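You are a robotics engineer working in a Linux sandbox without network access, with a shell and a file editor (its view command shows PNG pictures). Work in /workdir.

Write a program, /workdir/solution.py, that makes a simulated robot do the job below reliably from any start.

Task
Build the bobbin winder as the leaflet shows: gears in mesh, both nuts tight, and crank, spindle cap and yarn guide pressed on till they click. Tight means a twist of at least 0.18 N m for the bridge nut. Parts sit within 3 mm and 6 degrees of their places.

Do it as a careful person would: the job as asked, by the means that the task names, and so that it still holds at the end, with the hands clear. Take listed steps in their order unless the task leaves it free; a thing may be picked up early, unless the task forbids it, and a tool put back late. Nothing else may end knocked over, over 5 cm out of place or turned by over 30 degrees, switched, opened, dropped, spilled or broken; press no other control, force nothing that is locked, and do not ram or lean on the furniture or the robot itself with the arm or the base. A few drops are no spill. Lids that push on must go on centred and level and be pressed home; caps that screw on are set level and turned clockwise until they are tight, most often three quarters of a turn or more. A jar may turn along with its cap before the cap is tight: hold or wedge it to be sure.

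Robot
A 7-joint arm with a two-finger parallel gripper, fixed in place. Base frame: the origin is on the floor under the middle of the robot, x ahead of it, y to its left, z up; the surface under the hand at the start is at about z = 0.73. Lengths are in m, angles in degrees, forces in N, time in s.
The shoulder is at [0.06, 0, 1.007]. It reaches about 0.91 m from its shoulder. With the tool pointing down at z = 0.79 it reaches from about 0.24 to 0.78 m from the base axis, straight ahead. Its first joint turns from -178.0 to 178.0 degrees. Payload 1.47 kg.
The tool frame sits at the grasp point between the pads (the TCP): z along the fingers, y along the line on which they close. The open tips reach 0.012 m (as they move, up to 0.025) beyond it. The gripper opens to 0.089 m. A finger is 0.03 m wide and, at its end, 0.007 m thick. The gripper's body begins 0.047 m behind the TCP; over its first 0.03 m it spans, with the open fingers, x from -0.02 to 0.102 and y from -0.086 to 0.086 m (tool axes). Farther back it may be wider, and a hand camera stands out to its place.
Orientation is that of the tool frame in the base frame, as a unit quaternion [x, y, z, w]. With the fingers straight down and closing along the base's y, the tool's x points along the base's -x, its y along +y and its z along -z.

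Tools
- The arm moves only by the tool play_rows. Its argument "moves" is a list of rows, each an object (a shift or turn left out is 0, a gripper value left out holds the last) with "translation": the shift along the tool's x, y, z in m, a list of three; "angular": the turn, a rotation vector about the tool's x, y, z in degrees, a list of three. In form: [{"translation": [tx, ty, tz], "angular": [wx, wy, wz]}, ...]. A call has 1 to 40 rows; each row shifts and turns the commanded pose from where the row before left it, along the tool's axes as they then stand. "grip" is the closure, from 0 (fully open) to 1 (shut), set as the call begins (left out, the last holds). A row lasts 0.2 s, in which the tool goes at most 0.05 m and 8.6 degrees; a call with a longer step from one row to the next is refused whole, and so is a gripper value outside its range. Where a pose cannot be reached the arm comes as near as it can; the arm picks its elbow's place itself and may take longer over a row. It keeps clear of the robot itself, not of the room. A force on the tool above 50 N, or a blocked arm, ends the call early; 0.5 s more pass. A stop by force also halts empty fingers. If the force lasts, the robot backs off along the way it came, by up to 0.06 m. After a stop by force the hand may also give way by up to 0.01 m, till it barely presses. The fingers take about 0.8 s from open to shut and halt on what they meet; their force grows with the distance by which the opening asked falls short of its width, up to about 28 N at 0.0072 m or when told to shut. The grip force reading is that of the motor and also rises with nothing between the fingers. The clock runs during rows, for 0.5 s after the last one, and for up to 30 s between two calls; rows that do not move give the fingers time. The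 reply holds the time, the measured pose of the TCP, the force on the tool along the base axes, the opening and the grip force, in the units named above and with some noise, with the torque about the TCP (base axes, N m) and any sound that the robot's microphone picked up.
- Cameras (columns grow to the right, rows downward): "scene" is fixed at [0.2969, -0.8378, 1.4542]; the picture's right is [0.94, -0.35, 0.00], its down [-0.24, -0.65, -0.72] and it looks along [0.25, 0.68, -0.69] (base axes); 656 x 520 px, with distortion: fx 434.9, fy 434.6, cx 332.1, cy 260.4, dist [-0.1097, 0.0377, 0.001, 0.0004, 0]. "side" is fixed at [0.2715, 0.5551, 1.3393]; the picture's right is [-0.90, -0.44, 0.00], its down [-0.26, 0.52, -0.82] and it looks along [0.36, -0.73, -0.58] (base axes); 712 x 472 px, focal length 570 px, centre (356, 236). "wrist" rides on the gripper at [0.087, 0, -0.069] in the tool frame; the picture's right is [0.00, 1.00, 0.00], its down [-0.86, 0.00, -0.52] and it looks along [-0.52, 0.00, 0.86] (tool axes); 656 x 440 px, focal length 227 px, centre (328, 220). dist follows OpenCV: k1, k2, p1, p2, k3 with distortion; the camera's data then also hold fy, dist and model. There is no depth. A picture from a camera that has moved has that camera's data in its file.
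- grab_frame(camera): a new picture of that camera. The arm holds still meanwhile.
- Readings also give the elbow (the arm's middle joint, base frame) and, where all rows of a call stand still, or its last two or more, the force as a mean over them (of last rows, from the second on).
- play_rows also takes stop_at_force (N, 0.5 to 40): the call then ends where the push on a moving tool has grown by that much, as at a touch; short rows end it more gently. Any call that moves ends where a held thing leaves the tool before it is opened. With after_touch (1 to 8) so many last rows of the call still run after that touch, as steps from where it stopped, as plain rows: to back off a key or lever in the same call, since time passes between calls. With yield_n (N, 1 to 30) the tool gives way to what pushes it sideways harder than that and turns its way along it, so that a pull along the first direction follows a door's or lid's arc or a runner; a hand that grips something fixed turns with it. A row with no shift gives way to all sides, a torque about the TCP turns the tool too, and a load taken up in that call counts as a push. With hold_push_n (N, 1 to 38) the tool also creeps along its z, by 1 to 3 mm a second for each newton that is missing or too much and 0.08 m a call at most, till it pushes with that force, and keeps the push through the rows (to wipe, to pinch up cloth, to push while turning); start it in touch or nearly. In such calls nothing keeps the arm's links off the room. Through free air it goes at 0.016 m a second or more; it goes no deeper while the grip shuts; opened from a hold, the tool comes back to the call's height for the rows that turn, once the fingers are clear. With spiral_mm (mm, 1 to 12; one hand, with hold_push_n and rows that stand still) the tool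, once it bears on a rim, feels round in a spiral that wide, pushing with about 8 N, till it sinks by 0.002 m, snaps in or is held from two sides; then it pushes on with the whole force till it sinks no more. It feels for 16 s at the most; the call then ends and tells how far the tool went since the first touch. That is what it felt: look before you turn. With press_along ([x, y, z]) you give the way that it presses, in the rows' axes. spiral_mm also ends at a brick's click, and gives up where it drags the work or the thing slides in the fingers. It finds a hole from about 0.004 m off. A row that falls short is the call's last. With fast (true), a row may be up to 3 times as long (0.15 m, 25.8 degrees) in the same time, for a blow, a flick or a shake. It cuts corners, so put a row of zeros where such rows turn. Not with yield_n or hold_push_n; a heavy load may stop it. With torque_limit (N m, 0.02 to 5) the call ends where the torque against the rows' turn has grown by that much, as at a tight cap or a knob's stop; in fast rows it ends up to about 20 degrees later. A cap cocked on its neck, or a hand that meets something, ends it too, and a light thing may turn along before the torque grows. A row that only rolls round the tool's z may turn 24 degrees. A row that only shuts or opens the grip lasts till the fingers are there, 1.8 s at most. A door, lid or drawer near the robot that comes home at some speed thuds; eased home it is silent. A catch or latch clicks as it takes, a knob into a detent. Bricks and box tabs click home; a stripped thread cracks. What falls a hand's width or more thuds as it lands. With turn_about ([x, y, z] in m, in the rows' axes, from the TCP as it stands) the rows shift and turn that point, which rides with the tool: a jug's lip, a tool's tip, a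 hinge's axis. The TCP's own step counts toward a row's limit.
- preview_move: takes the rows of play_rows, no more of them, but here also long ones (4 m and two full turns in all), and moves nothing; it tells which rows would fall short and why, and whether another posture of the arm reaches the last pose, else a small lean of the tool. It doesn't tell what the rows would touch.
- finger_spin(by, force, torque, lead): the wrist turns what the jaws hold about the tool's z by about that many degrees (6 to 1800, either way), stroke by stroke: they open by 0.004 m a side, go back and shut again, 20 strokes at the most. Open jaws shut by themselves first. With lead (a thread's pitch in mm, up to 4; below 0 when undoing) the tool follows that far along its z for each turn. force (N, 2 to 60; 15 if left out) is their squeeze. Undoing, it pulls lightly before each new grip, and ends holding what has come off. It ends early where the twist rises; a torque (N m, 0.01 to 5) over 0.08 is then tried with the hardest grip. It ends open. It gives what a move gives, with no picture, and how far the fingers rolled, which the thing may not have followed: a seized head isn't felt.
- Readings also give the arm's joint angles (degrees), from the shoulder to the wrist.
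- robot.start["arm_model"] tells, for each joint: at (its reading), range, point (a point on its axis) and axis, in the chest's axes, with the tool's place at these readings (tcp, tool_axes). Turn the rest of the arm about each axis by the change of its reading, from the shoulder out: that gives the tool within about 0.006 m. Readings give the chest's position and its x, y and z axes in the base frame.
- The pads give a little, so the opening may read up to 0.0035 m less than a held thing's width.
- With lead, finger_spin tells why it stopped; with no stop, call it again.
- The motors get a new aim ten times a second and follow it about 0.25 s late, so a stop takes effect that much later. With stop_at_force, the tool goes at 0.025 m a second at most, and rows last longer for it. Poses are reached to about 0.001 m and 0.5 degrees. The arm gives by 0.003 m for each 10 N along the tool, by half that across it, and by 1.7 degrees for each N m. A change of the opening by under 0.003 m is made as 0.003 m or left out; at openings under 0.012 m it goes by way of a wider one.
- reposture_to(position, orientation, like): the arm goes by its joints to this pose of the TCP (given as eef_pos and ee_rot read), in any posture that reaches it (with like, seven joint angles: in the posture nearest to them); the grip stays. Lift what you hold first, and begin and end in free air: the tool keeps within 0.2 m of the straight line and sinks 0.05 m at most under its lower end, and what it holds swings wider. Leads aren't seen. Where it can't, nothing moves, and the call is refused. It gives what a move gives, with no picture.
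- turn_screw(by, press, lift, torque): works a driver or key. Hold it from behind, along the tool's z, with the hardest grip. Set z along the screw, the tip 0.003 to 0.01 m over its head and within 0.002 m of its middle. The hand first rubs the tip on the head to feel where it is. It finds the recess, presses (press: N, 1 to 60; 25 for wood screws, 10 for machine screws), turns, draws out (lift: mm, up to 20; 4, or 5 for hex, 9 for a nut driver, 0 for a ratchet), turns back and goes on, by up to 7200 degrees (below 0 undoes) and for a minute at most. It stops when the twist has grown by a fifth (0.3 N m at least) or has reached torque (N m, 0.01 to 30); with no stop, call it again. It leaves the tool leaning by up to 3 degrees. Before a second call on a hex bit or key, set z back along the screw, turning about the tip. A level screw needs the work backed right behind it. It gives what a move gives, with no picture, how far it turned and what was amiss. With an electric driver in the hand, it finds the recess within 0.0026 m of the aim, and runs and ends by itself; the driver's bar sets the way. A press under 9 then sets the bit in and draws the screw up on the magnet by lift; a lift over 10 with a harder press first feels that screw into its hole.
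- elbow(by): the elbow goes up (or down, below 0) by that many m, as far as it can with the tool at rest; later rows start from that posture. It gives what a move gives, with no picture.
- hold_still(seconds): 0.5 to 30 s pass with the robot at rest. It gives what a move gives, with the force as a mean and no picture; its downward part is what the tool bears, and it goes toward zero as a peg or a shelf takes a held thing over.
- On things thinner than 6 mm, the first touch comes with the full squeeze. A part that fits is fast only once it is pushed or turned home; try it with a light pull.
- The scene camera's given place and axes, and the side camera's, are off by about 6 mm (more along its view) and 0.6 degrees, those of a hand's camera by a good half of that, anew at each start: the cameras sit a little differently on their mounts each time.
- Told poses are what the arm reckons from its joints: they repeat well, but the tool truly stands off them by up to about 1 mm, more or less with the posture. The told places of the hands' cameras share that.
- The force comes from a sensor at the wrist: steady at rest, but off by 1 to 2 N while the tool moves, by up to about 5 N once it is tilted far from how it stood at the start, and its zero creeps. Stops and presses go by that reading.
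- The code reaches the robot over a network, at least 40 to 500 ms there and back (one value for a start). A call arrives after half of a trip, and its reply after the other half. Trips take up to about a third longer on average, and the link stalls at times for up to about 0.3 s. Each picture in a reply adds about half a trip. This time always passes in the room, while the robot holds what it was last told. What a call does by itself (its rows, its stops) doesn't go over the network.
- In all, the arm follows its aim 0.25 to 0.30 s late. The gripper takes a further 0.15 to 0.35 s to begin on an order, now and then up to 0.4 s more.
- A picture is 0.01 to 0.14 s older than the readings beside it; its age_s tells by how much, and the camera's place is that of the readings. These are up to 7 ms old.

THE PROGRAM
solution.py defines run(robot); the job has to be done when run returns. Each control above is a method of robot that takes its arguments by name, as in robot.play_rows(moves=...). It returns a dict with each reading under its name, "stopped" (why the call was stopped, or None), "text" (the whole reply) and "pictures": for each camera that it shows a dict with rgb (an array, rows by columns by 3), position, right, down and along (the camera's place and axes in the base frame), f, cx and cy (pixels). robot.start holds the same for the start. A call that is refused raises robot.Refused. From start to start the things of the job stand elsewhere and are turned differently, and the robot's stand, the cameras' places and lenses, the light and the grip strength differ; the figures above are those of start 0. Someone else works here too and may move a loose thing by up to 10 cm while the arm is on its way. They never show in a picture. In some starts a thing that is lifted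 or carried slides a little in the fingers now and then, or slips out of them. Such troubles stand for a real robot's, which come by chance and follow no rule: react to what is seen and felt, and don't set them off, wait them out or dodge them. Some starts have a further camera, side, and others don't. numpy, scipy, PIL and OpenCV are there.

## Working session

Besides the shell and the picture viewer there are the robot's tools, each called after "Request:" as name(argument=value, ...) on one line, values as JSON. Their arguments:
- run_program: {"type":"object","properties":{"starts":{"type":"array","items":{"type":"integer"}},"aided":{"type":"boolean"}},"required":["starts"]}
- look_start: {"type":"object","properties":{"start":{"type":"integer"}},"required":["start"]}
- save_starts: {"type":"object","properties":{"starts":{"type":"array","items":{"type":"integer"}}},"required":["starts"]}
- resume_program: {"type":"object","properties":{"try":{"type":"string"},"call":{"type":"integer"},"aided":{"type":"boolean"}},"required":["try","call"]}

Start 0 reads:
clock: 0.0
eef_pos: [0.4598, -0.055, 1.0616]
ee_rot: [-0.001, 1.0, 0.0, 0.0]
force: [0.0, 0.0, 0.0]
wrist_torque: [0.0, 0.0, 0.0]
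opening: 0.0888
grip_force: 0.0
joint angles: [-94.6, -46.1, 59.7, 113.8, 38.5, 93.1, 137.6]
elbow: [0.1209, 0.1892, 1.2289]
chest position: [0.0001, -0.0, 1.007]
chest axes: [[1.0, 0.0004, 0.0], [-0.0004, 1.0, 0.0], [0.0, 0.0, 1.0]]
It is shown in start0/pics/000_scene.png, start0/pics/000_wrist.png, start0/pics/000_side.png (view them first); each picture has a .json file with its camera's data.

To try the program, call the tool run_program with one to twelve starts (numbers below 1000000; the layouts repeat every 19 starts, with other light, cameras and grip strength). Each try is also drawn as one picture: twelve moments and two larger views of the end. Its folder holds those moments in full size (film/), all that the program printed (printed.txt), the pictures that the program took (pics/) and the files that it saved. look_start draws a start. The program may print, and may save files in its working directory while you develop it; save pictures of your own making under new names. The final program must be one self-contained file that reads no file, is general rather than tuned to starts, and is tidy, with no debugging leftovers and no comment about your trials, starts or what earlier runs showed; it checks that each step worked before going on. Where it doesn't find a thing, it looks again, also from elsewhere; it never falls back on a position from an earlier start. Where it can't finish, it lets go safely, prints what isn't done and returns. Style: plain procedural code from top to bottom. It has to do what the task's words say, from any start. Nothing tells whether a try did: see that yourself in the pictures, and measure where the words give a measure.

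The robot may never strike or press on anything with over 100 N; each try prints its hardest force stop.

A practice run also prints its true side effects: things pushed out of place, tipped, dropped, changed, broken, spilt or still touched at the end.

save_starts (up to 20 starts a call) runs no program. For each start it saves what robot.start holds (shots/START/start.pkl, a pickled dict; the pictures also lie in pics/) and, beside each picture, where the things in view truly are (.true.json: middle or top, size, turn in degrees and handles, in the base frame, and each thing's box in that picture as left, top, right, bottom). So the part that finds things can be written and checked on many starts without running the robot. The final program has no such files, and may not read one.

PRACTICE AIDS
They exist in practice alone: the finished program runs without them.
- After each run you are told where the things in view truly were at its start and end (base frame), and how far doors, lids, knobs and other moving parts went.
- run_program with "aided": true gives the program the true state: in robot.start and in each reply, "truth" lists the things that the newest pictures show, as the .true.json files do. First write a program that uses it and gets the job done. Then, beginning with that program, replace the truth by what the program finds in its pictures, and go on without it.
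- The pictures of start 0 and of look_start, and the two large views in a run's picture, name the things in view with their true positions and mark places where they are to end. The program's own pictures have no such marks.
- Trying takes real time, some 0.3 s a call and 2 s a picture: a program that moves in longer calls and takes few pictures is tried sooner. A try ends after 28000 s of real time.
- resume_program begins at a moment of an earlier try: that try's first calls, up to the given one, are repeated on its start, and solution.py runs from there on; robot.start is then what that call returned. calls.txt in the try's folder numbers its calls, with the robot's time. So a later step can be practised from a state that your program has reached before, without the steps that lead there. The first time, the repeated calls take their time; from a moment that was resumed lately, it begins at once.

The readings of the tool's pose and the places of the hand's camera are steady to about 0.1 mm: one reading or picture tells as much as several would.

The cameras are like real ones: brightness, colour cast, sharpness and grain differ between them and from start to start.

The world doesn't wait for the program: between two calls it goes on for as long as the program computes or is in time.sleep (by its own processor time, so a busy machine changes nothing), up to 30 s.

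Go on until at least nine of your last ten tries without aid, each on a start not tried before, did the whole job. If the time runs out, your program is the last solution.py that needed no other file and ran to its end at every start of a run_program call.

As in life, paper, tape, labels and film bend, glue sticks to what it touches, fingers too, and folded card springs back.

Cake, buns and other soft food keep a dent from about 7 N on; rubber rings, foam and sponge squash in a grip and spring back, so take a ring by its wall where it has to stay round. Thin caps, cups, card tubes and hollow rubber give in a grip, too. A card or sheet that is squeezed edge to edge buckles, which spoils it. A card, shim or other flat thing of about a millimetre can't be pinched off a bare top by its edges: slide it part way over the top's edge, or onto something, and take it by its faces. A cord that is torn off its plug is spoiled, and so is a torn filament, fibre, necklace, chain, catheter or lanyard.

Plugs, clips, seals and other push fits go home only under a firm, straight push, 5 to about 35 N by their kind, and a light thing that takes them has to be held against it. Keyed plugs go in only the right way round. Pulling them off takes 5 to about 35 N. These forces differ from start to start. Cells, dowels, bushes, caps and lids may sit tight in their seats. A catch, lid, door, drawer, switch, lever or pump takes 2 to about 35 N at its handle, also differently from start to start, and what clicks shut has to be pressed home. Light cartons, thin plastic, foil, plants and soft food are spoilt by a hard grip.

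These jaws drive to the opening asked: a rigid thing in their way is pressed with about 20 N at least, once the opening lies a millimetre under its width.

```bash
cd /workdir; ls -laR . | head -100; nproc; free -g; python3 -c "import sys, numpy, scipy, cv2, PIL; print(sys.version, numpy.__version__, scipy.__version__, cv2.__version__, PIL.__version__)"
```

```text
.:
total 16
drwxr-xr-x  4 agent agent 4096 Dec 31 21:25 .
drwxr-xr-x 22 root  root  4096 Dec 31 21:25 ..
drwxr-xr-x  2 agent agent 4096 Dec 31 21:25 pics
drwxr-xr-x  3 agent agent 4096 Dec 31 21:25 start0

./pics:
total 8
drwxr-xr-x 2 agent agent 4096 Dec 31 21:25 .
drwxr-xr-x 4 agent agent 4096 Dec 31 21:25 ..

./start0:
total 12
drwxr-xr-x 3 agent agent 4096 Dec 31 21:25 .
drwxr-xr-x 4 agent agent 4096 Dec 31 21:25 ..
drwxr-xr-x 2 agent agent 4096 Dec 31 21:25 pics

./start0/pics:
total 1376
drwxr-xr-x 2 agent agent   4096 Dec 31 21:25 .
drwxr-xr-x 3 agent agent   4096 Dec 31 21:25 ..
-rw-r--r-- 1 agent agent    275 Jan  1  1970 000_scene.json
-rw-r--r-- 1 agent agent 510552 Jan  1  1970 000_scene.png
-rw-r--r-- 1 agent agent    199 Jan  1  1970 000_side.json
-rw-r--r-- 1 agent agent 483802 Jan  1  1970 000_side.png
-rw-r--r-- 1 agent agent    197 Jan  1  1970 000_wrist.json
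-rw-r--r-- 1 agent agent 386334 Jan  1  1970 000_wrist.png
2
               total        used        free      shared  buff/cache   available
Mem:               3           0           3           0           0           3
Swap:              0           0           0
3.13.15 (main, Aug  5 2026, 12:25:43) [GCC 15.3.0] 2.3.5 1.16.1 4.12.0 12.3.0
```

View /workdir/start0/pics/000_scene.png

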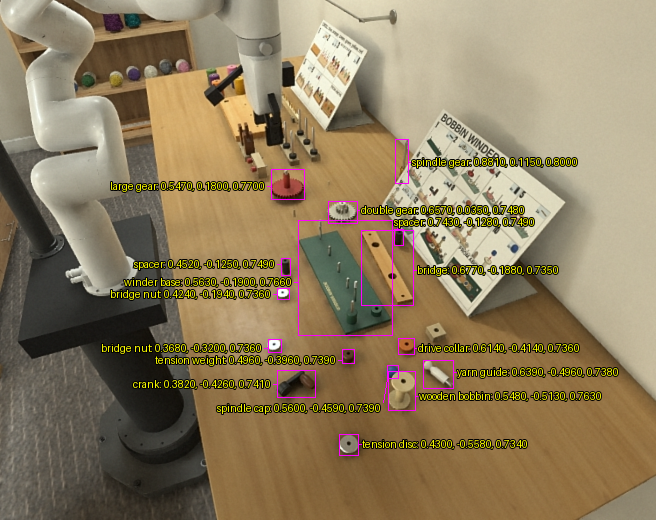

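View /workdir/start0/pics/000_wrist.png

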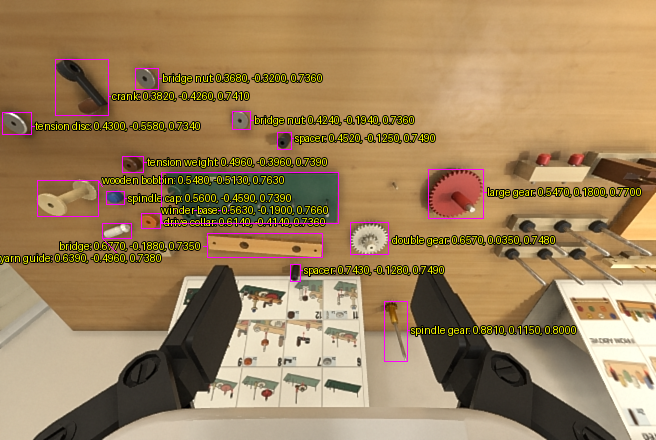

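View /workdir/start0/pics/000_side.png

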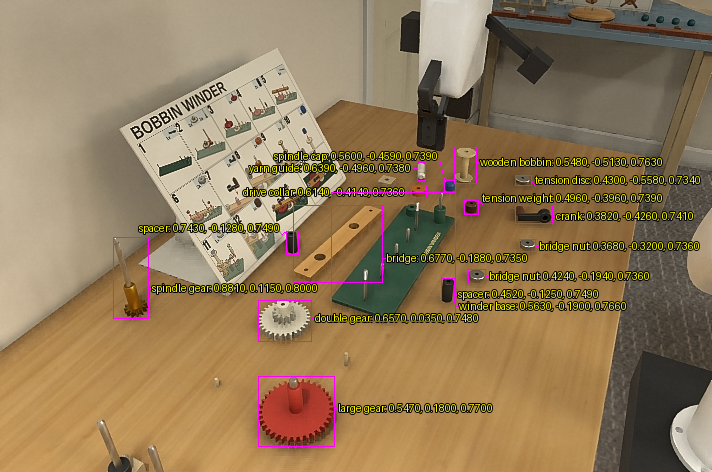

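Request:
save_starts(starts=[0,1,2,3,4,5,6,7,8,9,10,11,12,13,14,15,16,17,18])

```text
shots/0: start.pkl, pics/000_scene.true.json, pics/000_wrist.true.json, pics/000_side.true.json
shots/1: start.pkl, pics/000_scene.true.json, pics/000_wrist.true.json, pics/000_side.true.json
shots/2: start.pkl, pics/000_scene.true.json, pics/000_wrist.true.json, pics/000_side.true.json
shots/3: start.pkl, pics/000_scene.true.json, pics/000_wrist.true.json, pics/000_side.true.json
shots/4: start.pkl, pics/000_scene.true.json, pics/000_wrist.true.json, pics/000_side.true.json
shots/5: start.pkl, pics/000_scene.true.json, pics/000_wrist.true.json, pics/000_side.true.json
shots/6: start.pkl, pics/000_scene.true.json, pics/000_wrist.true.json, pics/000_side.true.json
shots/7: start.pkl, pics/000_scene.true.json, pics/000_wrist.true.json, pics/000_side.true.json
shots/8: start.pkl, pics/000_scene.true.json, pics/000_wrist.true.json, pics/000_side.true.json
shots/9: start.pkl, pics/000_scene.true.json, pics/000_wrist.true.json, pics/000_side.true.json
shots/10: start.pkl, pics/000_scene.true.json, pics/000_wrist.true.json, pics/000_side.true.json
shots/11: start.pkl, pics/000_scene.true.json, pics/000_wrist.true.json, pics/000_side.true.json
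shots/12: start.pkl, pics/000_scene.true.json, pics/000_wrist.true.json, pics/000_side.true.json
shots/13: start.pkl, pics/000_scene.true.json, pics/000_wrist.true.json, pics/000_side.true.json
shots/14: start.pkl, pics/000_scene.true.json, pics/000_wrist.true.json, pics/000_side.true.json
shots/15: start.pkl, pics/000_scene.true.json, pics/000_wrist.true.json, pics/000_side.true.json
shots/16: start.pkl, pics/000_scene.true.json, pics/000_wrist.true.json, pics/000_side.true.json
shots/17: start.pkl, pics/000_scene.true.json, pics/000_wrist.true.json, pics/000_side.true.json
shots/18: start.pkl, pics/000_scene.true.json, pics/000_wrist.true.json, pics/000_side.true.json
```

```bash
cd /workdir; cat start0/pics/*.json; ls -R shots | head -40
```

```text
{"position": [0.2969, -0.8378, 1.4542], "right": [0.9383, -0.3457, 0.0], "down": [-0.2398, -0.6509, -0.7203], "along": [0.249, 0.6759, -0.6937], "f": 434.9, "cx": 332.1, "cy": 260.4, "fy": 434.6, "dist": [-0.1097, 0.0377, 0.001, 0.0004, 0], "model": "radial", "age_s": 0.039}{"position": [0.2715, 0.5551, 1.3393], "right": [-0.8962, -0.4437, 0.0], "down": [-0.2564, 0.5178, -0.8162], "along": [0.3622, -0.7315, -0.5778], "f": 570.4, "cx": 356.0, "cy": 236.0, "age_s": 0.033}{"position": [0.3729, -0.0556, 1.1315], "right": [0.0002, 1.0, -0.0007], "down": [0.8558, 0.0002, 0.5173], "along": [0.5173, -0.0007, -0.8558], "f": 226.8, "cx": 328.0, "cy": 220.0, "age_s": 0.026}shots:
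0
1
10
11
12
13
14
15
16
17
18
2
3
4
5
6
7
8
9

shots/0:
pics
start.pkl

shots/0/pics:
000_scene.json
000_scene.png
000_scene.true.json
000_side.json
000_side.png
000_side.true.json
000_wrist.json
000_wrist.png
000_wrist.true.json

shots/1:
pics
start.pkl
```

```bash
cd /workdir; python3 -c "
import json,pickle
d=json.load(open('shots/0/pics/000_scene.true.json'))
print(type(d))
for t in (d if isinstance(d,list) else d.items()): print(t)
s=pickle.load(open('shots/0/start.pkl','rb'))
for k,v in s.items():
    if k!='pictures': print(k,':',v)
print({k:list(v.keys()) for k,v in s['pictures'].items()})
"
```

```text
<class 'dict'>
('time_s', 0.0)
('things', [{'name': 'spindle gear', 'centre': [0.881, 0.115, 0.8], 'size': [0.033, 0.033, 0.141], 'yaw': -85.0, 'tilt': 0, 'foot_top_z': [0.73, 0.871], 'box': [395, 139, 408, 183]}, {'name': 'double gear', 'centre': [0.657, 0.035, 0.748], 'size': [0.079, 0.079, 0.037], 'yaw': 17.0, 'tilt': 0, 'foot_top_z': [0.73, 0.767], 'box': [328, 201, 357, 223]}, {'name': 'large gear', 'centre': [0.547, 0.18, 0.77], 'size': [0.094, 0.094, 0.077], 'yaw': -1.0, 'tilt': 0, 'foot_top_z': [0.731, 0.809], 'box': [271, 169, 304, 199]}, {'name': 'spacer', 'centre': [0.743, -0.128, 0.749], 'size': [0.018, 0.018, 0.038], 'yaw': 8.0, 'tilt': 0, 'foot_top_z': [0.73, 0.768], 'box': [394, 229, 403, 245]}, {'name': 'spacer', 'centre': [0.452, -0.125, 0.749], 'size': [0.018, 0.018, 0.038], 'yaw': -8.0, 'tilt': 0, 'foot_top_z': [0.73, 0.768], 'box': [281, 258, 290, 275]}, {'name': 'bridge', 'centre': [0.677, -0.188, 0.735], 'size': [0.244, 0.036, 0.01], 'yaw': 85.0, 'tilt': 0, 'foot_top_z': [0.73, 0.74], 'box': [361, 230, 413, 305]}, {'name': 'drive collar', 'centre': [0.614, -0.414, 0.736], 'size': [0.03, 0.03, 0.012], 'yaw': -91.0, 'tilt': 0, 'foot_top_z':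 [0.73, 0.742], 'box': [398, 338, 414, 354]}, {'name': 'wooden bobbin', 'centre': [0.548, -0.513, 0.763], 'size': [0.04, 0.04, 0.066], 'yaw': 70.0, 'tilt': 0, 'foot_top_z': [0.73, 0.796], 'box': [388, 371, 415, 410]}, {'name': 'tension disc', 'centre': [0.43, -0.558, 0.734], 'size': [0.032, 0.032, 0.009], 'yaw': 52.0, 'tilt': 0, 'foot_top_z': [0.73, 0.739], 'box': [339, 434, 358, 455]}, {'name': 'tension weight', 'centre': [0.496, -0.396, 0.739], 'size': [0.024, 0.024, 0.018], 'yaw': 40.0, 'tilt': 0, 'foot_top_z': [0.73, 0.748], 'box': [342, 349, 354, 363]}, {'name': 'bridge nut', 'centre': [0.424, -0.194, 0.736], 'size': [0.026, 0.026, 0.012], 'yaw': 1.0, 'tilt': 0, 'foot_top_z': [0.73, 0.742], 'box': [277, 288, 289, 299]}, {'name': 'bridge nut', 'centre': [0.368, -0.32, 0.736], 'size': [0.026, 0.026, 0.012], 'yaw': -118.0, 'tilt': 0, 'foot_top_z': [0.73, 0.742], 'box': [268, 339, 281, 352]}, {'name': 'crank', 'centre': [0.382, -0.426, 0.741], 'size': [0.064, 0.024, 0.04], 'yaw': 22.0, 'tilt': 90, 'foot_top_z': [0.726, 0.755], 'box': [277, 370, 315, 397]}, {'name': 'spindle cap', 'centre': [0.56, -0.459, 0.739], 'size': [0.022, 0.022, 0.018], 'yaw': -166.0, 'tilt': 0, 'foot_top_z': [0.73, 0.748], 'box': [387, 365, 398, 378]}, {'name': 'yarn guide', 'centre': [0.639, -0.496, 0.738], 'size': [0.018, 0.018, 0.066], 'yaw': 14.0, 'tilt': 89, 'foot_top_z': [0.727, 0.75], 'box': [423, 360, 453, 388]}, {'name': 'winder base', 'centre': [0.563, -0.19, 0.766], 'size': [0.31, 0.104, 0.072], 'yaw': -90.0, 'tilt': 0, 'foot_top_z': [0.73, 0.802], 'box': [298, 220, 392, 335]}])
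stopped : None
text : clock: 0.0
eef_pos: [0.4598, -0.055, 1.0616]
ee_rot: [-0.001, 1.0, 0.0, 0.0]
force: [0.0, 0.0, 0.0]
wrist_torque: [0.0, 0.0, 0.0]
opening: 0.0888
grip_force: 0.0
joint angles: [-94.6, -46.1, 59.7, 113.8, 38.5, 93.1, 137.6]
elbow: [0.1209, 0.1892, 1.2289]
chest position: [0.0001, -0.0, 1.007]
chest axes: [[1.0, 0.0004, 0.0], [-0.0004, 1.0, 0.0], [0.0, 0.0, 1.0]]
clock : 0.0
eef_pos : [0.4598, -0.055, 1.0616]
ee_rot : [-0.001, 1.0, 0.0, 0.0]
force : [0.0, 0.0, 0.0]
wrist_torque : [0.0, 0.0, 0.0]
opening : 0.0888
grip_force : 0.0
joint angles : [-94.6, -46.1, 59.7, 113.8, 38.5, 93.1, 137.6]
elbow : [0.1209, 0.1892, 1.2289]
chest position : [0.0001, -0.0, 1.007]
chest axes : [[1.0, 0.0004, 0.0], [-0.0004, 1.0, 0.0], [0.0, 0.0, 1.0]]
arm_model : {'at': [-94.65, -46.12, 59.68, 113.75, 38.55, 93.07, 137.57], 'range': [[-175.0, 175.0], [-116.0, 118.0], [-175.0, 175.0], [-3.0, 181.0], [-175.0, 175.0], [-95.0, 178.0], [-175.0, 175.0]], 'point': [[0.06, 0.0, 0.0], [0.06, 0.0, 0.0], [0.0771, 0.2105, 0.2031], [0.1208, 0.1885, 0.2222], [0.4037, -0.004, 0.3012], [0.4037, -0.004, 0.3012], [0.4599, -0.0552, 0.2042]], 'axis': [[0.0, 0.0, 1.0], [0.9967, -0.0811, 0.0], [0.0584, 0.7184, 0.6932], [0.5516, 0.5555, -0.6222], [0.7381, -0.6726, 0.0538], [0.6736, 0.7391, 0.0001], [0.0002, -0.0001, -1.0]], 'slides': [False, False, False, False, False, False, False], 'tcp': [0.4599, -0.0552, 0.0544], 'tool_axes': [[-1.0, -0.0016, -0.0002], [-0.0016, 1.0, -0.0001], [0.0002, -0.0001, -1.0]]}
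{'scene': ['position', 'right', 'down', 'along', 'f', 'cx', 'cy', 'fy', 'dist', 'model', 'age_s', 'rgb'], 'wrist': ['position', 'right', 'down', 'along', 'f', 'cx', 'cy', 'age_s', 'rgb'], 'side': ['position', 'right', 'down', 'along', 'f', 'cx', 'cy', 'age_s', 'rgb']}
```

```bash
cd /workdir; python3 -c "
import json,pickle,glob
for i in range(19):
    T={}
    things=[]
    for c in ['scene','wrist','side']:
        try: d=json.load(open(f'shots/{i}/pics/000_{c}.true.json'))
        except: continue
        for t in d['things']:
            k=(t['name'],tuple(t['centre']))
            if k not in T: T[k]=t
    s=pickle.load(open(f'shots/{i}/start.pkl','rb'))
    print(i,list(s['pictures']),s['eef_pos'],s['chest position'],[ (p['rgb'].shape[:2],round(p['f'])) for p in s['pictures'].values()], len(T))
    print('   ','; '.join(f\"{t['name'][:9]} {t['centre'][0]:.2f},{t['centre'][1]:.2f},{t['centre'][2]:.3f} y{t['yaw']:.0f} t{t['tilt']}\" for t in T.values() if t['name'] in ('winder base','crank','yarn guide','spindle gear','wooden bobbin','bridge')))
"
```

```text
0 ['scene', 'wrist', 'side'] [0.4598, -0.055, 1.0616] [0.0001, -0.0, 1.007] [((520, 656), 435), ((440, 656), 227), ((472, 712), 570)] 16
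    spindle g 0.88,0.12,0.800 y-85 t0; bridge 0.68,-0.19,0.735 y85 t0; wooden bo 0.55,-0.51,0.763 y70 t0; crank 0.38,-0.43,0.741 y22 t90; yarn guid 0.64,-0.50,0.738 y14 t89; winder ba 0.56,-0.19,0.766 y-90 t0
1 ['scene', 'wrist', 'side'] [0.453, -0.2823, 0.9895] [0.0001, 0.0, 1.007] [((520, 656), 624), ((440, 656), 227), ((472, 712), 542)] 16
    spindle g 0.46,-0.04,0.800 y-110 t0; bridge 0.70,-0.09,0.735 y-89 t0; wooden bo 0.74,-0.43,0.763 y-158 t0; crank 0.45,-0.41,0.741 y160 t90; yarn guid 0.42,-0.29,0.738 y-147 t89; winder ba 0.61,-0.04,0.766 y-90 t0
2 ['scene', 'wrist', 'side'] [0.3092, -0.361, 1.0751] [0.0001, 0.0001, 1.0071] [((520, 656), 492), ((440, 656), 227), ((472, 712), 648)] 15
    spindle g 0.39,0.20,0.800 y-68 t0; bridge 0.70,-0.03,0.735 y76 t0; wooden bo 0.67,-0.47,0.763 y-177 t0; crank 0.45,-0.01,0.741 y112 t90; yarn guid 0.52,-0.20,0.738 y-8 t89
3 ['scene', 'wrist', 'side'] [0.48, -0.0167, 0.9787] [0.0, 0.0, 1.007] [((520, 656), 575), ((440, 656), 227), ((472, 712), 648)] 16
    spindle g 0.42,0.39,0.800 y-87 t0; bridge 0.66,0.04,0.735 y-86 t0; wooden bo 0.64,-0.29,0.763 y4 t0; crank 0.38,-0.05,0.741 y-110 t90; yarn guid 0.86,-0.30,0.738 y-106 t89; winder ba 0.56,0.01,0.766 y-90 t0
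4 ['scene', 'wrist', 'side'] [0.4116, -0.316, 0.9762] [0.0001, -0.0002, 1.0069] [((520, 656), 624), ((440, 656), 227), ((472, 712), 648)] 16
    spindle g 0.52,0.13,0.800 y55 t0; bridge 0.73,-0.14,0.735 y-97 t0; wooden bo 0.64,-0.58,0.763 y-110 t0; crank 0.53,-0.42,0.741 y22 t90; yarn guid 0.71,-0.33,0.738 y50 t89; winder ba 0.56,-0.19,0.766 y-90 t0
5 ['scene', 'wrist', 'side'] [0.3856, 0.1216, 1.0775] [0.0001, -0.0001, 1.0071] [((520, 656), 593), ((440, 656), 227), ((472, 712), 648)] 16
    spindle g 0.47,0.40,0.800 y-175 t0; bridge 0.68,0.04,0.735 y87 t0; wooden bo 0.63,-0.16,0.763 y-7 t0; crank 0.73,-0.29,0.741 y-145 t90; yarn guid 0.39,-0.06,0.738 y-95 t89; winder ba 0.56,0.11,0.766 y-90 t0
6 ['scene', 'wrist', 'side'] [0.346, 0.3803, 0.9853] [0.0, 0.0, 1.007] [((520, 656), 560), ((440, 656), 227), ((472, 712), 648)] 16
    spindle g 0.47,0.35,0.800 y-23 t0; bridge 0.69,0.09,0.735 y-72 t0; wooden bo 0.56,-0.14,0.763 y37 t0; crank 0.47,-0.14,0.741 y89 t90; yarn guid 0.74,-0.12,0.738 y-19 t89
7 ['scene', 'wrist', 'side'] [0.481, -0.2318, 1.0022] [-0.0, 0.0, 1.007] [((520, 656), 495), ((440, 656), 227), ((472, 712), 648)] 16
    spindle g 0.79,0.47,0.800 y137 t0; bridge 0.67,0.05,0.735 y-87 t0; wooden bo 0.65,-0.30,0.763 y-23 t0; crank 0.54,-0.15,0.741 y-30 t90; yarn guid 0.59,-0.23,0.738 y-73 t89; winder ba 0.56,0.06,0.766 y-90 t0
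8 ['scene', 'wrist', 'side'] [0.3973, -0.0217, 1.0421] [-0.0, 0.0, 1.007] [((520, 656), 587), ((440, 656), 227), ((472, 712), 524)] 16
    spindle g 0.47,0.41,0.800 y82 t0; bridge 0.70,0.04,0.735 y-98 t0; wooden bo 0.41,0.01,0.763 y5 t0; crank 0.68,-0.44,0.741 y34 t90; yarn guid 0.59,-0.32,0.738 y-101 t89; winder ba 0.56,0.01,0.766 y-90 t0
9 ['scene', 'wrist', 'side'] [0.485, 0.2148, 1.0214] [0.0001, -0.0001, 1.0068] [((520, 656), 578), ((440, 656), 227), ((472, 712), 648)] 16
    spindle g 0.83,0.37,0.800 y-68 t0; bridge 0.67,-0.00,0.735 y82 t0; wooden bo 0.41,-0.17,0.763 y33 t0; crank 0.69,-0.36,0.741 y-169 t90; yarn guid 0.54,-0.31,0.738 y-108 t89; winder ba 0.56,0.01,0.766 y-90 t0
10 ['scene', 'wrist', 'side'] [0.4843, -0.0186, 1.0762] [0.0, 0.0001, 1.0072] [((520, 656), 512), ((440, 656), 227), ((472, 712), 616)] 16
    spindle g 0.52,0.35,0.800 y51 t0; bridge 0.77,0.00,0.735 y-94 t0; wooden bo 0.75,-0.34,0.763 y-106 t0; crank 0.61,-0.47,0.741 y-10 t90; yarn guid 0.58,-0.31,0.738 y156 t89; winder ba 0.61,-0.04,0.766 y-90 t0
11 ['scene', 'wrist', 'side'] [0.4723, -0.249, 0.9998] [-0.0002, 0.0002, 1.0069] [((520, 656), 477), ((440, 656), 227), ((472, 712), 648)] 16
    spindle g 0.57,0.45,0.800 y-154 t0; bridge 0.67,0.14,0.735 y-96 t0; wooden bo 0.53,-0.10,0.763 y-60 t0; crank 0.43,0.10,0.741 y74 t90; yarn guid 0.69,-0.20,0.738 y-155 t89; winder ba 0.56,0.11,0.766 y-90 t0
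12 ['scene', 'wrist', 'side'] [0.3044, -0.4169, 1.0453] [-0.0002, 0.0001, 1.0071] [((520, 656), 494), ((440, 656), 227), ((472, 712), 648)] 15
    spindle g 0.64,0.30,0.800 y89 t0; bridge 0.74,-0.15,0.735 y-75 t0; wooden bo 0.82,-0.36,0.763 y121 t0; crank 0.56,-0.53,0.741 y-86 t90; yarn guid 0.68,-0.35,0.738 y-133 t89
13 ['scene', 'wrist', 'side'] [0.4602, 0.0522, 1.0692] [-0.0001, -0.0001, 1.0069] [((520, 656), 624), ((440, 656), 227), ((472, 712), 522)] 16
    spindle g 0.74,0.21,0.800 y-12 t0; bridge 0.67,0.05,0.735 y-90 t0; wooden bo 0.62,-0.23,0.763 y-20 t0; crank 0.54,-0.37,0.741 y164 t90; yarn guid 0.38,-0.02,0.738 y167 t89; winder ba 0.56,0.01,0.766 y-90 t0
14 ['scene', 'wrist', 'side'] [0.3229, 0.3621, 1.0206] [0.0, -0.0001, 1.0069] [((520, 656), 486), ((440, 656), 227), ((472, 712), 648)] 16
    spindle g 0.45,0.38,0.800 y62 t0; bridge 0.69,0.24,0.735 y-108 t0; wooden bo 0.74,-0.08,0.763 y134 t0; crank 0.85,-0.12,0.741 y24 t90; yarn guid 0.54,-0.27,0.738 y-114 t89; winder ba 0.56,0.21,0.766 y-90 t0
15 ['scene', 'wrist', 'side'] [0.4632, -0.0148, 0.9751] [-0.0002, 0.0001, 1.007] [((520, 656), 588), ((440, 656), 227), ((472, 712), 535)] 16
    spindle g 0.40,0.43,0.800 y141 t0; bridge 0.75,0.07,0.735 y-92 t0; wooden bo 0.74,-0.33,0.763 y5 t0; crank 0.49,-0.26,0.741 y122 t90; yarn guid 0.70,0.02,0.738 y30 t89; winder ba 0.61,0.06,0.766 y-90 t0
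16 ['scene', 'wrist', 'side'] [0.3919, 0.2976, 0.9707] [-0.0002, 0.0001, 1.007] [((520, 656), 476), ((440, 656), 227), ((472, 712), 648)] 16
    spindle g 0.65,0.30,0.800 y1 t0; bridge 0.65,-0.01,0.735 y-89 t0; wooden bo 0.78,-0.45,0.763 y104 t0; crank 0.40,-0.15,0.741 y130 t90; yarn guid 0.74,-0.07,0.738 y132 t89
17 ['scene', 'wrist', 'side'] [0.3665, -0.3306, 0.992] [-0.0002, 0.0, 1.0071] [((520, 656), 527), ((440, 656), 227), ((472, 712), 648)] 15
    spindle g 0.75,0.38,0.800 y7 t0; bridge 0.67,0.00,0.735 y-94 t0; wooden bo 0.45,-0.03,0.763 y-172 t0; crank 0.73,-0.20,0.741 y95 t90; yarn guid 0.58,-0.27,0.738 y-20 t89
18 ['scene', 'wrist', 'side'] [0.4556, -0.0803, 1.0489] [0.0001, 0.0002, 1.0068] [((520, 656), 498), ((440, 656), 227), ((472, 712), 484)] 16
    spindle g 0.53,0.34,0.800 y-65 t0; bridge 0.69,0.13,0.735 y-104 t0; wooden bo 0.61,-0.35,0.763 y59 t0; crank 0.51,-0.39,0.741 y10 t90; yarn guid 0.51,-0.17,0.738 y-116 t89; winder ba 0.56,0.06,0.766 y-90 t0
```

```bash
cd /workdir; mkdir -p v; python3 -c "
from PIL import Image
a=Image.open('shots/0/pics/000_side.png').crop((90,30,590,470)).resize((1250,1100),Image.LANCZOS); a.save('v/a.png')
"
```

```text
(no output)
```

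View /workdir/v/a.png

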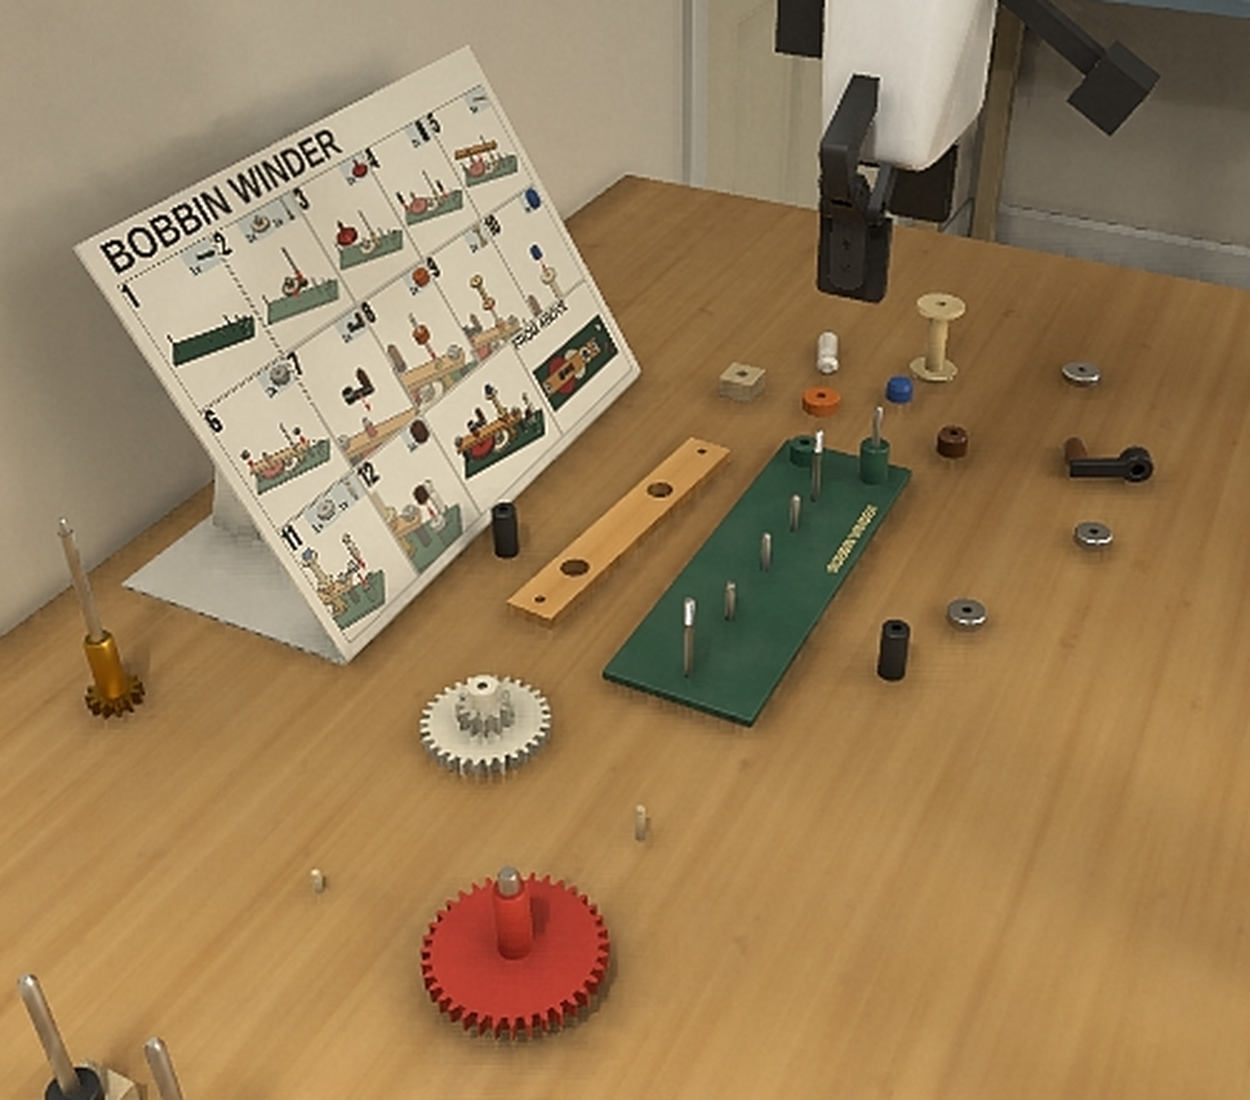

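```bash
cd /workdir; cat > dev.py <<'E'
import numpy as np, json, pickle, cv2, glob, os
from PIL import Image
def loadpic(p):
    d=json.load(open(p[:-4]+'.json')); d['rgb']=np.array(Image.open(p).convert('RGB')); return d
def ray(c,u,v):
    x=(u-c['cx'])/c['f']; y=(v-c['cy'])/c.get('fy',c['f'])
    if 'dist' in c:
        K=np.array([[c['f'],0,c['cx']],[0,c.get('fy',c['f']),c['cy']],[0,0,1]])
        x,y=cv2.undistortPoints(np.array([[[u,v]]],float),K,np.array(c['dist'],float))[0,0]
    d=np.array(c['along'])+x*np.array(c['right'])+y*np.array(c['down'])
    return np.array(c['position']),d/np.linalg.norm(d)
def tri(obs):
    A=np.zeros((3,3));b=np.zeros(3)
    for c,u,v in obs:
        o,d=ray(c,u,v); M=np.eye(3)-np.outer(d,d); A+=M;b+=M@o
    return np.linalg.solve(A,b)
def onz(c,u,v,z):
    o,d=ray(c,u,v); return o+d*(z-o[2])/d[2]
def sheet(ims,cols,out,scale=1):
    ims=[np.asarray(i) for i in ims]
    h=max(i.shape[0] for i in ims);w=max(i.shape[1] for i in ims)
    rows=(len(ims)+cols-1)//cols
    S=np.zeros((rows*h,cols*w,3),np.uint8)
    for k,i in enumerate(ims): S[k//cols*h:k//cols*h+i.shape[0],k%cols*w:k%cols*w+i.shape[1]]=i[...,:3]
    if scale!=1: S=cv2.resize(S,None,fx=scale,fy=scale,interpolation=cv2.INTER_CUBIC if scale>1 else cv2.INTER_AREA)
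    Image.fromarray(S).save(out)
E
python3 -c "
from dev import *
a=loadpic('shots/0/pics/000_side.png');b=loadpic('shots/0/pics/000_scene.png')
print(tri([(a,120,128),(b,444,110)]),tri([(a,277,48),(b,565,202)]),tri([(a,346,178),(b,477,315)]),onz(a,228,294,.73))
print('block',onz(a,387,179,.745),'pegs',onz(a,347,365,.73),onz(a,217,386,.73))
"
```

```text
[0.91172858 0.02512329 0.99078616] [ 0.91609577 -0.39242768  0.99290421] [ 0.7778218  -0.40380854  0.73300166] [0.76687381 0.0209611  0.73      ]
block [ 0.67762902 -0.41180195  0.745     ] pegs [0.52592778 0.06967122 0.73      ] [0.66607037 0.18048979 0.73      ]
```

```bash
cd /workdir; cat > lib0.py <<'E'
import numpy as np
from scipy.spatial.transform import Rotation as Rot
ST={}
def note(r):
    ST['p']=np.array(r['eef_pos'],float); ST['R']=Rot.from_quat(r['ee_rot']).as_matrix(); ST['r']=r
    return r
def down(yaw=0,pitch=0):
    return Rot.from_euler('z',yaw,degrees=True).as_matrix()@Rot.from_euler('y',-pitch,degrees=True).as_matrix()@np.diag([-1.,1,-1])
def rows_to(p0,R0,p1,R1,step=0.045,astep=8):
    rv=Rot.from_matrix(R0.T@R1).as_rotvec()
    n=int(max(1,np.ceil(np.linalg.norm(p1-p0)/step),np.ceil(np.degrees(np.linalg.norm(rv))/astep)))
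    rows=[]
    for i in range(n):
        R=R0@Rot.from_rotvec(rv*i/n).as_matrix()
        rows.append({'translation':(R.T@(p1-p0)/n).tolist(),'angular':np.degrees(rv/n).tolist()})
    return rows
def go(robot,p,R,step=0.045,**k):
    p=np.array(p,float)
    rows=rows_to(ST['p'],ST['R'],p,R,step)
    while rows:
        r=note(robot.play_rows(moves=rows[:40],**k)); rows=rows[40:]
        if r['stopped']: break
    e=Rot.from_matrix(ST['R']@R.T).as_rotvec()
    print('go',np.round(p,4),'err',np.round((ST['p']-p)*1000,1),np.round(np.degrees(e),2),r['stopped'],r['force'],list(r['pictures']))
    return r
CAM=np.array([0.087,0,-0.069])
E
cat lib0.py > solution.py; cat >> solution.py <<'E'
def run(robot):
    note(robot.start)
    n=np.array([-0.88,0,0.476]); b=np.array([0.772,0,0.73]); up=np.array([0.476,0,0.88])
    R=down(0,30.5)
    first=True
    for s,ys in ((0.25,(-0.06,-0.19,-0.32)),(0.165,(-0.32,-0.19,-0.06)),(0.08,(-0.06,-0.19,-0.32))):
        for y in ys:
            c=b+up*s+n*0.142+np.array([0,y,0])
            r=go(robot,c-R@CAM,R)
            if first: print(r['text']); print({k:v for k,v in r.items() if k not in('pictures','text')}); first=False
            r=robot.grab_frame(camera='wrist')
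    print(r['text']); print(r.keys())
    go(robot,[0.6,-0.19,0.95],down(0))
    for p in ([0.56,-0.11,0.84],[0.56,-0.2,0.84],[0.56,-0.3,0.84],[0.66,-0.44,0.82],[0.42,-0.42,0.79],[0.5,-0.5,0.83],[0.42,-0.19,0.83],[0.55,0.0,0.85],[0.56,0.18,0.84],[0.66,0.05,0.82]):
        go(robot,p,down(0)); robot.grab_frame(camera='wrist')
E
```

```text
(no output)
```

Request:
run_program(starts=[0], aided=true)

```text
start 0: the program ran to its end; ended at 39 s after 39 calls; force stops 0; side effects: none; picture: runs/002_start0/film.png
truly, at the start (base frame, m): spindle gear middle [0.881, 0.115, 0.8], turned -85.0 degrees; double gear middle [0.657, 0.035, 0.748], turned 17.0 degrees; large gear middle [0.547, 0.18, 0.77], turned -1.0 degrees; spacer middle [0.743, -0.128, 0.749], turned 8.0 degrees; spacer middle [0.452, -0.125, 0.749], turned -8.0 degrees; bridge middle [0.677, -0.188, 0.735], turned 85.0 degrees; drive collar middle [0.614, -0.414, 0.736], turned -91.0 degrees; wooden bobbin middle [0.548, -0.513, 0.763], turned 70.0 degrees; tension disc middle [0.43, -0.558, 0.734], turned 52.0 degrees; tension weight middle [0.496, -0.396, 0.739], turned 40.0 degrees; bridge nut middle [0.424, -0.194, 0.736], turned 1.0 degrees; bridge nut middle [0.368, -0.32, 0.736], turned -118.0 degrees; crank middle [0.382, -0.426, 0.741], turned 22.0 degrees; spindle cap middle [0.56, -0.459, 0.739], turned -166.0 degrees; yarn guide middle [0.639, -0.496, 0.738], turned 14.0 degrees; winder base middle [0.563, -0.19, 0.766], turned -90.0 degrees
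truly, at the end (base frame, m): spindle gear middle [0.881, 0.115, 0.8], turned -85.0 degrees; double gear middle [0.657, 0.035, 0.748], turned 17.0 degrees; large gear middle [0.547, 0.18, 0.77], turned -1.0 degrees; spacer middle [0.743, -0.128, 0.749], turned 8.0 degrees; spacer middle [0.452, -0.125, 0.749], turned -8.0 degrees; bridge middle [0.677, -0.188, 0.735], turned 85.0 degrees; drive collar middle [0.614, -0.414, 0.736], turned -91.0 degrees; wooden bobbin middle [0.548, -0.513, 0.763], turned 70.0 degrees; tension disc middle [0.43, -0.558, 0.734], turned 52.0 degrees; tension weight middle [0.496, -0.396, 0.739], turned 40.0 degrees; bridge nut middle [0.424, -0.194, 0.736], turned 1.0 degrees; bridge nut middle [0.368, -0.32, 0.736], turned -118.0 degrees; crank middle [0.382, -0.426, 0.741], turned 22.0 degrees; spindle cap middle [0.56, -0.459, 0.739], turned -166.0 degrees; yarn guide middle [0.639, -0.496, 0.738], turned 14.0 degrees; winder base middle [0.563, -0.19, 0.766], turned -90.0 degrees
', 'centre': [0.368, -0.32, 0.736], 'size': [0.026, 0.026, 0.012], 'yaw': -118.0, 'tilt': 0, 'foot_top_z': [0.73, 0.742]}, {'name': 'crank', 'centre': [0.382, -0.426, 0.741], 'size': [0.064, 0.024, 0.04], 'yaw': 22.0, 'tilt': 90, 'foot_top_z': [0.726, 0.755]}, {'name': 'spindle cap', 'centre': [0.56, -0.459, 0.739], 'size': [0.022, 0.022, 0.018], 'yaw': -166.0, 'tilt': 0, 'foot_top_z': [0.73, 0.748]}, {'name': 'yarn guide', 'centre': [0.639, -0.496, 0.738], 'size': [0.018, 0.018, 0.066], 'yaw': 14.0, 'tilt': 89, 'foot_top_z': [0.727, 0.75]}, {'name': 'bobbin winder leaflet', 'centre': [0.867, -0.185, 0.863], 'size': [0.42, 0.193, 0.265], 'yaw': -90.0, 'tilt': 0, 'foot_top_z': [0.73, 0.995]}]}
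go [ 0.876  -0.19    1.0023] err [ -1.8 130.3  -0.8] [ 0.14 -0.24 -0.08] None [0.0, -0.1, 0.0] []
go [ 0.876  -0.32    1.0023] err [ -3.5 238.   -0.5] [-0.03 -0.46  0.11] None [0.2, 0.1, -0.2] []
go [ 0.8356 -0.32    0.9275] err [ 20.2 139.8  42.3] [ 0.03 -0.46 -0.11] None [-0.1, 0.0, 0.0] []
go [ 0.8356 -0.19    0.9275] err [-0.3  0.8  0.6] [-0.11  0.01 -0.03] None [0.0, 0.1, 0.0] []
go [ 0.8356 -0.06    0.9275] err [ 0.6 -1.9 -1.2] [0.   0.01 0.  ] None [0.0, 0.0, 0.0] []
go [ 0.7951 -0.06    0.8527] err [-0.3  0.9  1.3] [-0.03  0.01  0.11] None [0.2, 0.1, -0.3] []
go [ 0.7951 -0.19    0.8527] err [ 0.3  1.5 -1.1] [-0.03  0.01  0.11] None [-0.1, -0.1, -0.1] []
go [ 0.7951 -0.32    0.8527] err [-1.9 10.1 -0.5] [-0.05  0.01 -0.25] None [-0.1, -0.5, 0.1] []
taken
dict_keys(['stopped', 'text', 'taken', 'truth', 'pictures'])
go [ 0.6  -0.19  0.95] err [ 0.3 -0.4  0.9] [ 0.11 -0.23 -0.11] None [0.0, 0.2, 0.2] []
go [ 0.56 -0.11  0.84] err [-1.1  0.2 -0.3] [-0.23  0.    0.  ] None [0.0, 0.0, 0.5] []
go [ 0.56 -0.2   0.84] err [ 1.2 -0.6  0.2] [0.   0.23 0.11] None [-0.3, 0.2, 0.1] []
go [ 0.56 -0.3   0.84] err [-0.2  0.2 -0.9] [ 0.11 -0.11  0.11] None [-0.3, -0.1, 0.3] []
go [ 0.66 -0.44  0.82] err [-51.2  72.8  10.2] [ 0.   -0.11  0.11] None [0.0, 0.0, 0.2] []
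go [ 0.42 -0.42  0.79] err [0.5 0.6 0. ] [ 0.   -0.11  0.23] None [-0.2, 0.0, 0.1] []
go [ 0.5  -0.5   0.83] err [-56.1  56.  -27.5] [ 0.11  0.11 -0.34] None [-0.2, 0.5, 0.3] []
go [ 0.42 -0.19  0.83] err [-1.6 -0.1  0. ] [-0.23 -0.23  0.23] None [-0.1, 0.4, 0.0] []
go [0.55 0.   0.85] err [ 0.6 -1.1 -0.7] [0.34 0.11 0.  ] None [-0.1, 0.1, 0.4] []
go [0.56 0.18 0.84] err [-0.5  0.5  0.2] [-0.34  0.23 -0.11] None [0.2, 0.3, 0.1] []
go [0.66 0.05 0.82] err [ 1.   0.7 -0.7] [ 0.23 -0.11  0.23] None [-0.1, 0.8, 0.3] []
```

```bash
cd /workdir; ls runs/ runs/002_start0 runs/002_start0/pics | head -70; head -c 1800 runs/002_start0/printed.txt; head -c 900 runs/002_start0/calls.txt
```

```text
runs/:
002_start0

runs/002_start0:
calls.txt
film
film.png
pics
printed.txt
solution.py

runs/002_start0/pics:
000_scene.json
000_scene.png
000_side.json
000_side.png
000_wrist.json
000_wrist.png
002_wrist.json
002_wrist.png
004_wrist.json
004_wrist.png
007_wrist.json
007_wrist.png
009_wrist.json
009_wrist.png
011_wrist.json
011_wrist.png
014_wrist.json
014_wrist.png
016_wrist.json
016_wrist.png
018_wrist.json
018_wrist.png
021_wrist.json
021_wrist.png
024_wrist.json
024_wrist.png
027_wrist.json
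027_wrist.png
029_wrist.json
029_wrist.png
031_wrist.json
031_wrist.png
034_wrist.json
034_wrist.png
036_wrist.json
036_wrist.png
038_wrist.json
038_wrist.png
041_wrist.json
041_wrist.png
043_wrist.json
043_wrist.png
045_wrist.json
045_wrist.png
go [ 0.876  -0.06    1.0023] err [-1.6  1.1 -0.9] [ 0.19 -0.24  0.17] None [0.0, -0.1, 0.0] []
clock: 3.1
eef_pos: [0.8744, -0.0589, 1.0014]
ee_rot: [-0.001, 0.964, 0.002, 0.265]
force: [0.0, -0.1, 0.0]
wrist_torque: [0.01, -0.01, 0.02]
opening: 0.0888
grip_force: 0.1
joint angles: [-174.4, -70.8, 113.6, 22.0, 69.5, 69.7, 164.3]
elbow: [0.3468, -0.0199, 1.083]
joints allow a turn about the tool's z of: [0.0, 0.0]
chest position: [0.0001, -0.0, 1.007]
chest axes: [[1.0, 0.0, 0.0], [0.0, 1.0, 0.0], [0.0, 0.0, 1.0]]
{'stopped': None, 'clock': 3.1, 'eef_pos': [0.8744, -0.0589, 1.0014], 'ee_rot': [-0.001, 0.964, 0.002, 0.265], 'force': [0.0, -0.1, 0.0], 'wrist_torque': [0.01, -0.01, 0.02], 'opening': 0.0888, 'grip_force': 0.1, 'joint angles': [-174.4, -70.8, 113.6, 22.0, 69.5, 69.7, 164.3], 'elbow': [0.3468, -0.0199, 1.083], "joints allow a turn about the tool's z of": [0.0, 0.0], 'chest position': [0.0001, -0.0, 1.007], 'chest axes': [[1.0, 0.0, 0.0], [0.0, 1.0, 0.0], [0.0, 0.0, 1.0]], 'truth': [{'name': 'spindle gear', 'centre': [0.881, 0.115, 0.8], 'size': [0.033, 0.033, 0.141], 'yaw': -85.0, 'tilt': 0, 'foot_top_z': [0.73, 0.871]}, {'name': 'double gear', 'centre': [0.657, 0.035, 0.748], 'size': [0.079, 0.079, 0.037], 'yaw': 17.0, 'tilt': 0, 'foot_top_z': [0.73, 0.767]}, {'name': 'large gear', 'centre': [0.547, 0.18, 0.77], 'size': [0.094, 0.094, 0.077], 'yaw': -1.0, 'tilt': 0, 'foot_top_z': [0.731, 0.809]}, {'name': 'spacer', 'centre': [0.743, -0.128, 0.749], 'size': [0.018, 0.018, 0.038], 'yaw': 8.0, 'tilt': 0, 'foot_top_z': [0.73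, 0.768]}, {'name': 'spacer', 'centre': [0.452, -0.125, 0.749], 'size': [0.018, 0.018, 0.038], 'yaw': -8.0, 'tilt': 0, 'foot_top_z': [0.73, 0.768]}, {'name': 'bridge', 'centre': [0.677, -0.188, 0.735], 'size': [0.244, 0.036, 0.01], 'yaw': 85.01 3.1 s play_rows
2 3.2 s grab_frame
3 4.1 s play_rows
4 4.3 s grab_frame
5 5.4 s play_rows
6 5.5 s grab_frame
7 7.1 s play_rows
8 7.2 s grab_frame
9 8.3 s play_rows
10 8.5 s grab_frame
11 10.6 s play_rows
12 10.7 s grab_frame
13 12.8 s play_rows
14 12.9 s grab_frame
15 15.0 s play_rows
16 15.1 s grab_frame
17 16.6 s play_rows
18 16.7 s grab_frame
19 19.6 s play_rows
20 21.0 s play_rows
21 21.2 s grab_frame
22 22.6 s play_rows
23 22.7 s grab_frame
24 24.2 s play_rows
25 24.3 s grab_frame
26 26.4 s play_rows
27 26.6 s grab_frame
28 29.0 s play_rows
29 29.2 s grab_frame
30 30.2 s play_rows
31 30.3 s grab_frame
32 32.2 s play_rows
33 32.4 s grab_frame
34 35.0 s play_rows
35 35.2 s grab_frame
36 36.9 s play_rows
37 37.0 s grab_frame
38 38.5 s play_rows
39 38.7 s grab_frame
```

```bash
cd /workdir; python3 -c "
from dev import *
P='runs/002_start0/pics/%03d_wrist.png'
ims=[np.array(Image.open(P%i))[::-1,::-1][100:440,40:620] for i in (2,7,11,9,14,16)]
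sheet(ims,2,'v/a.png',1.5)
"
```

```text
(no output)
```

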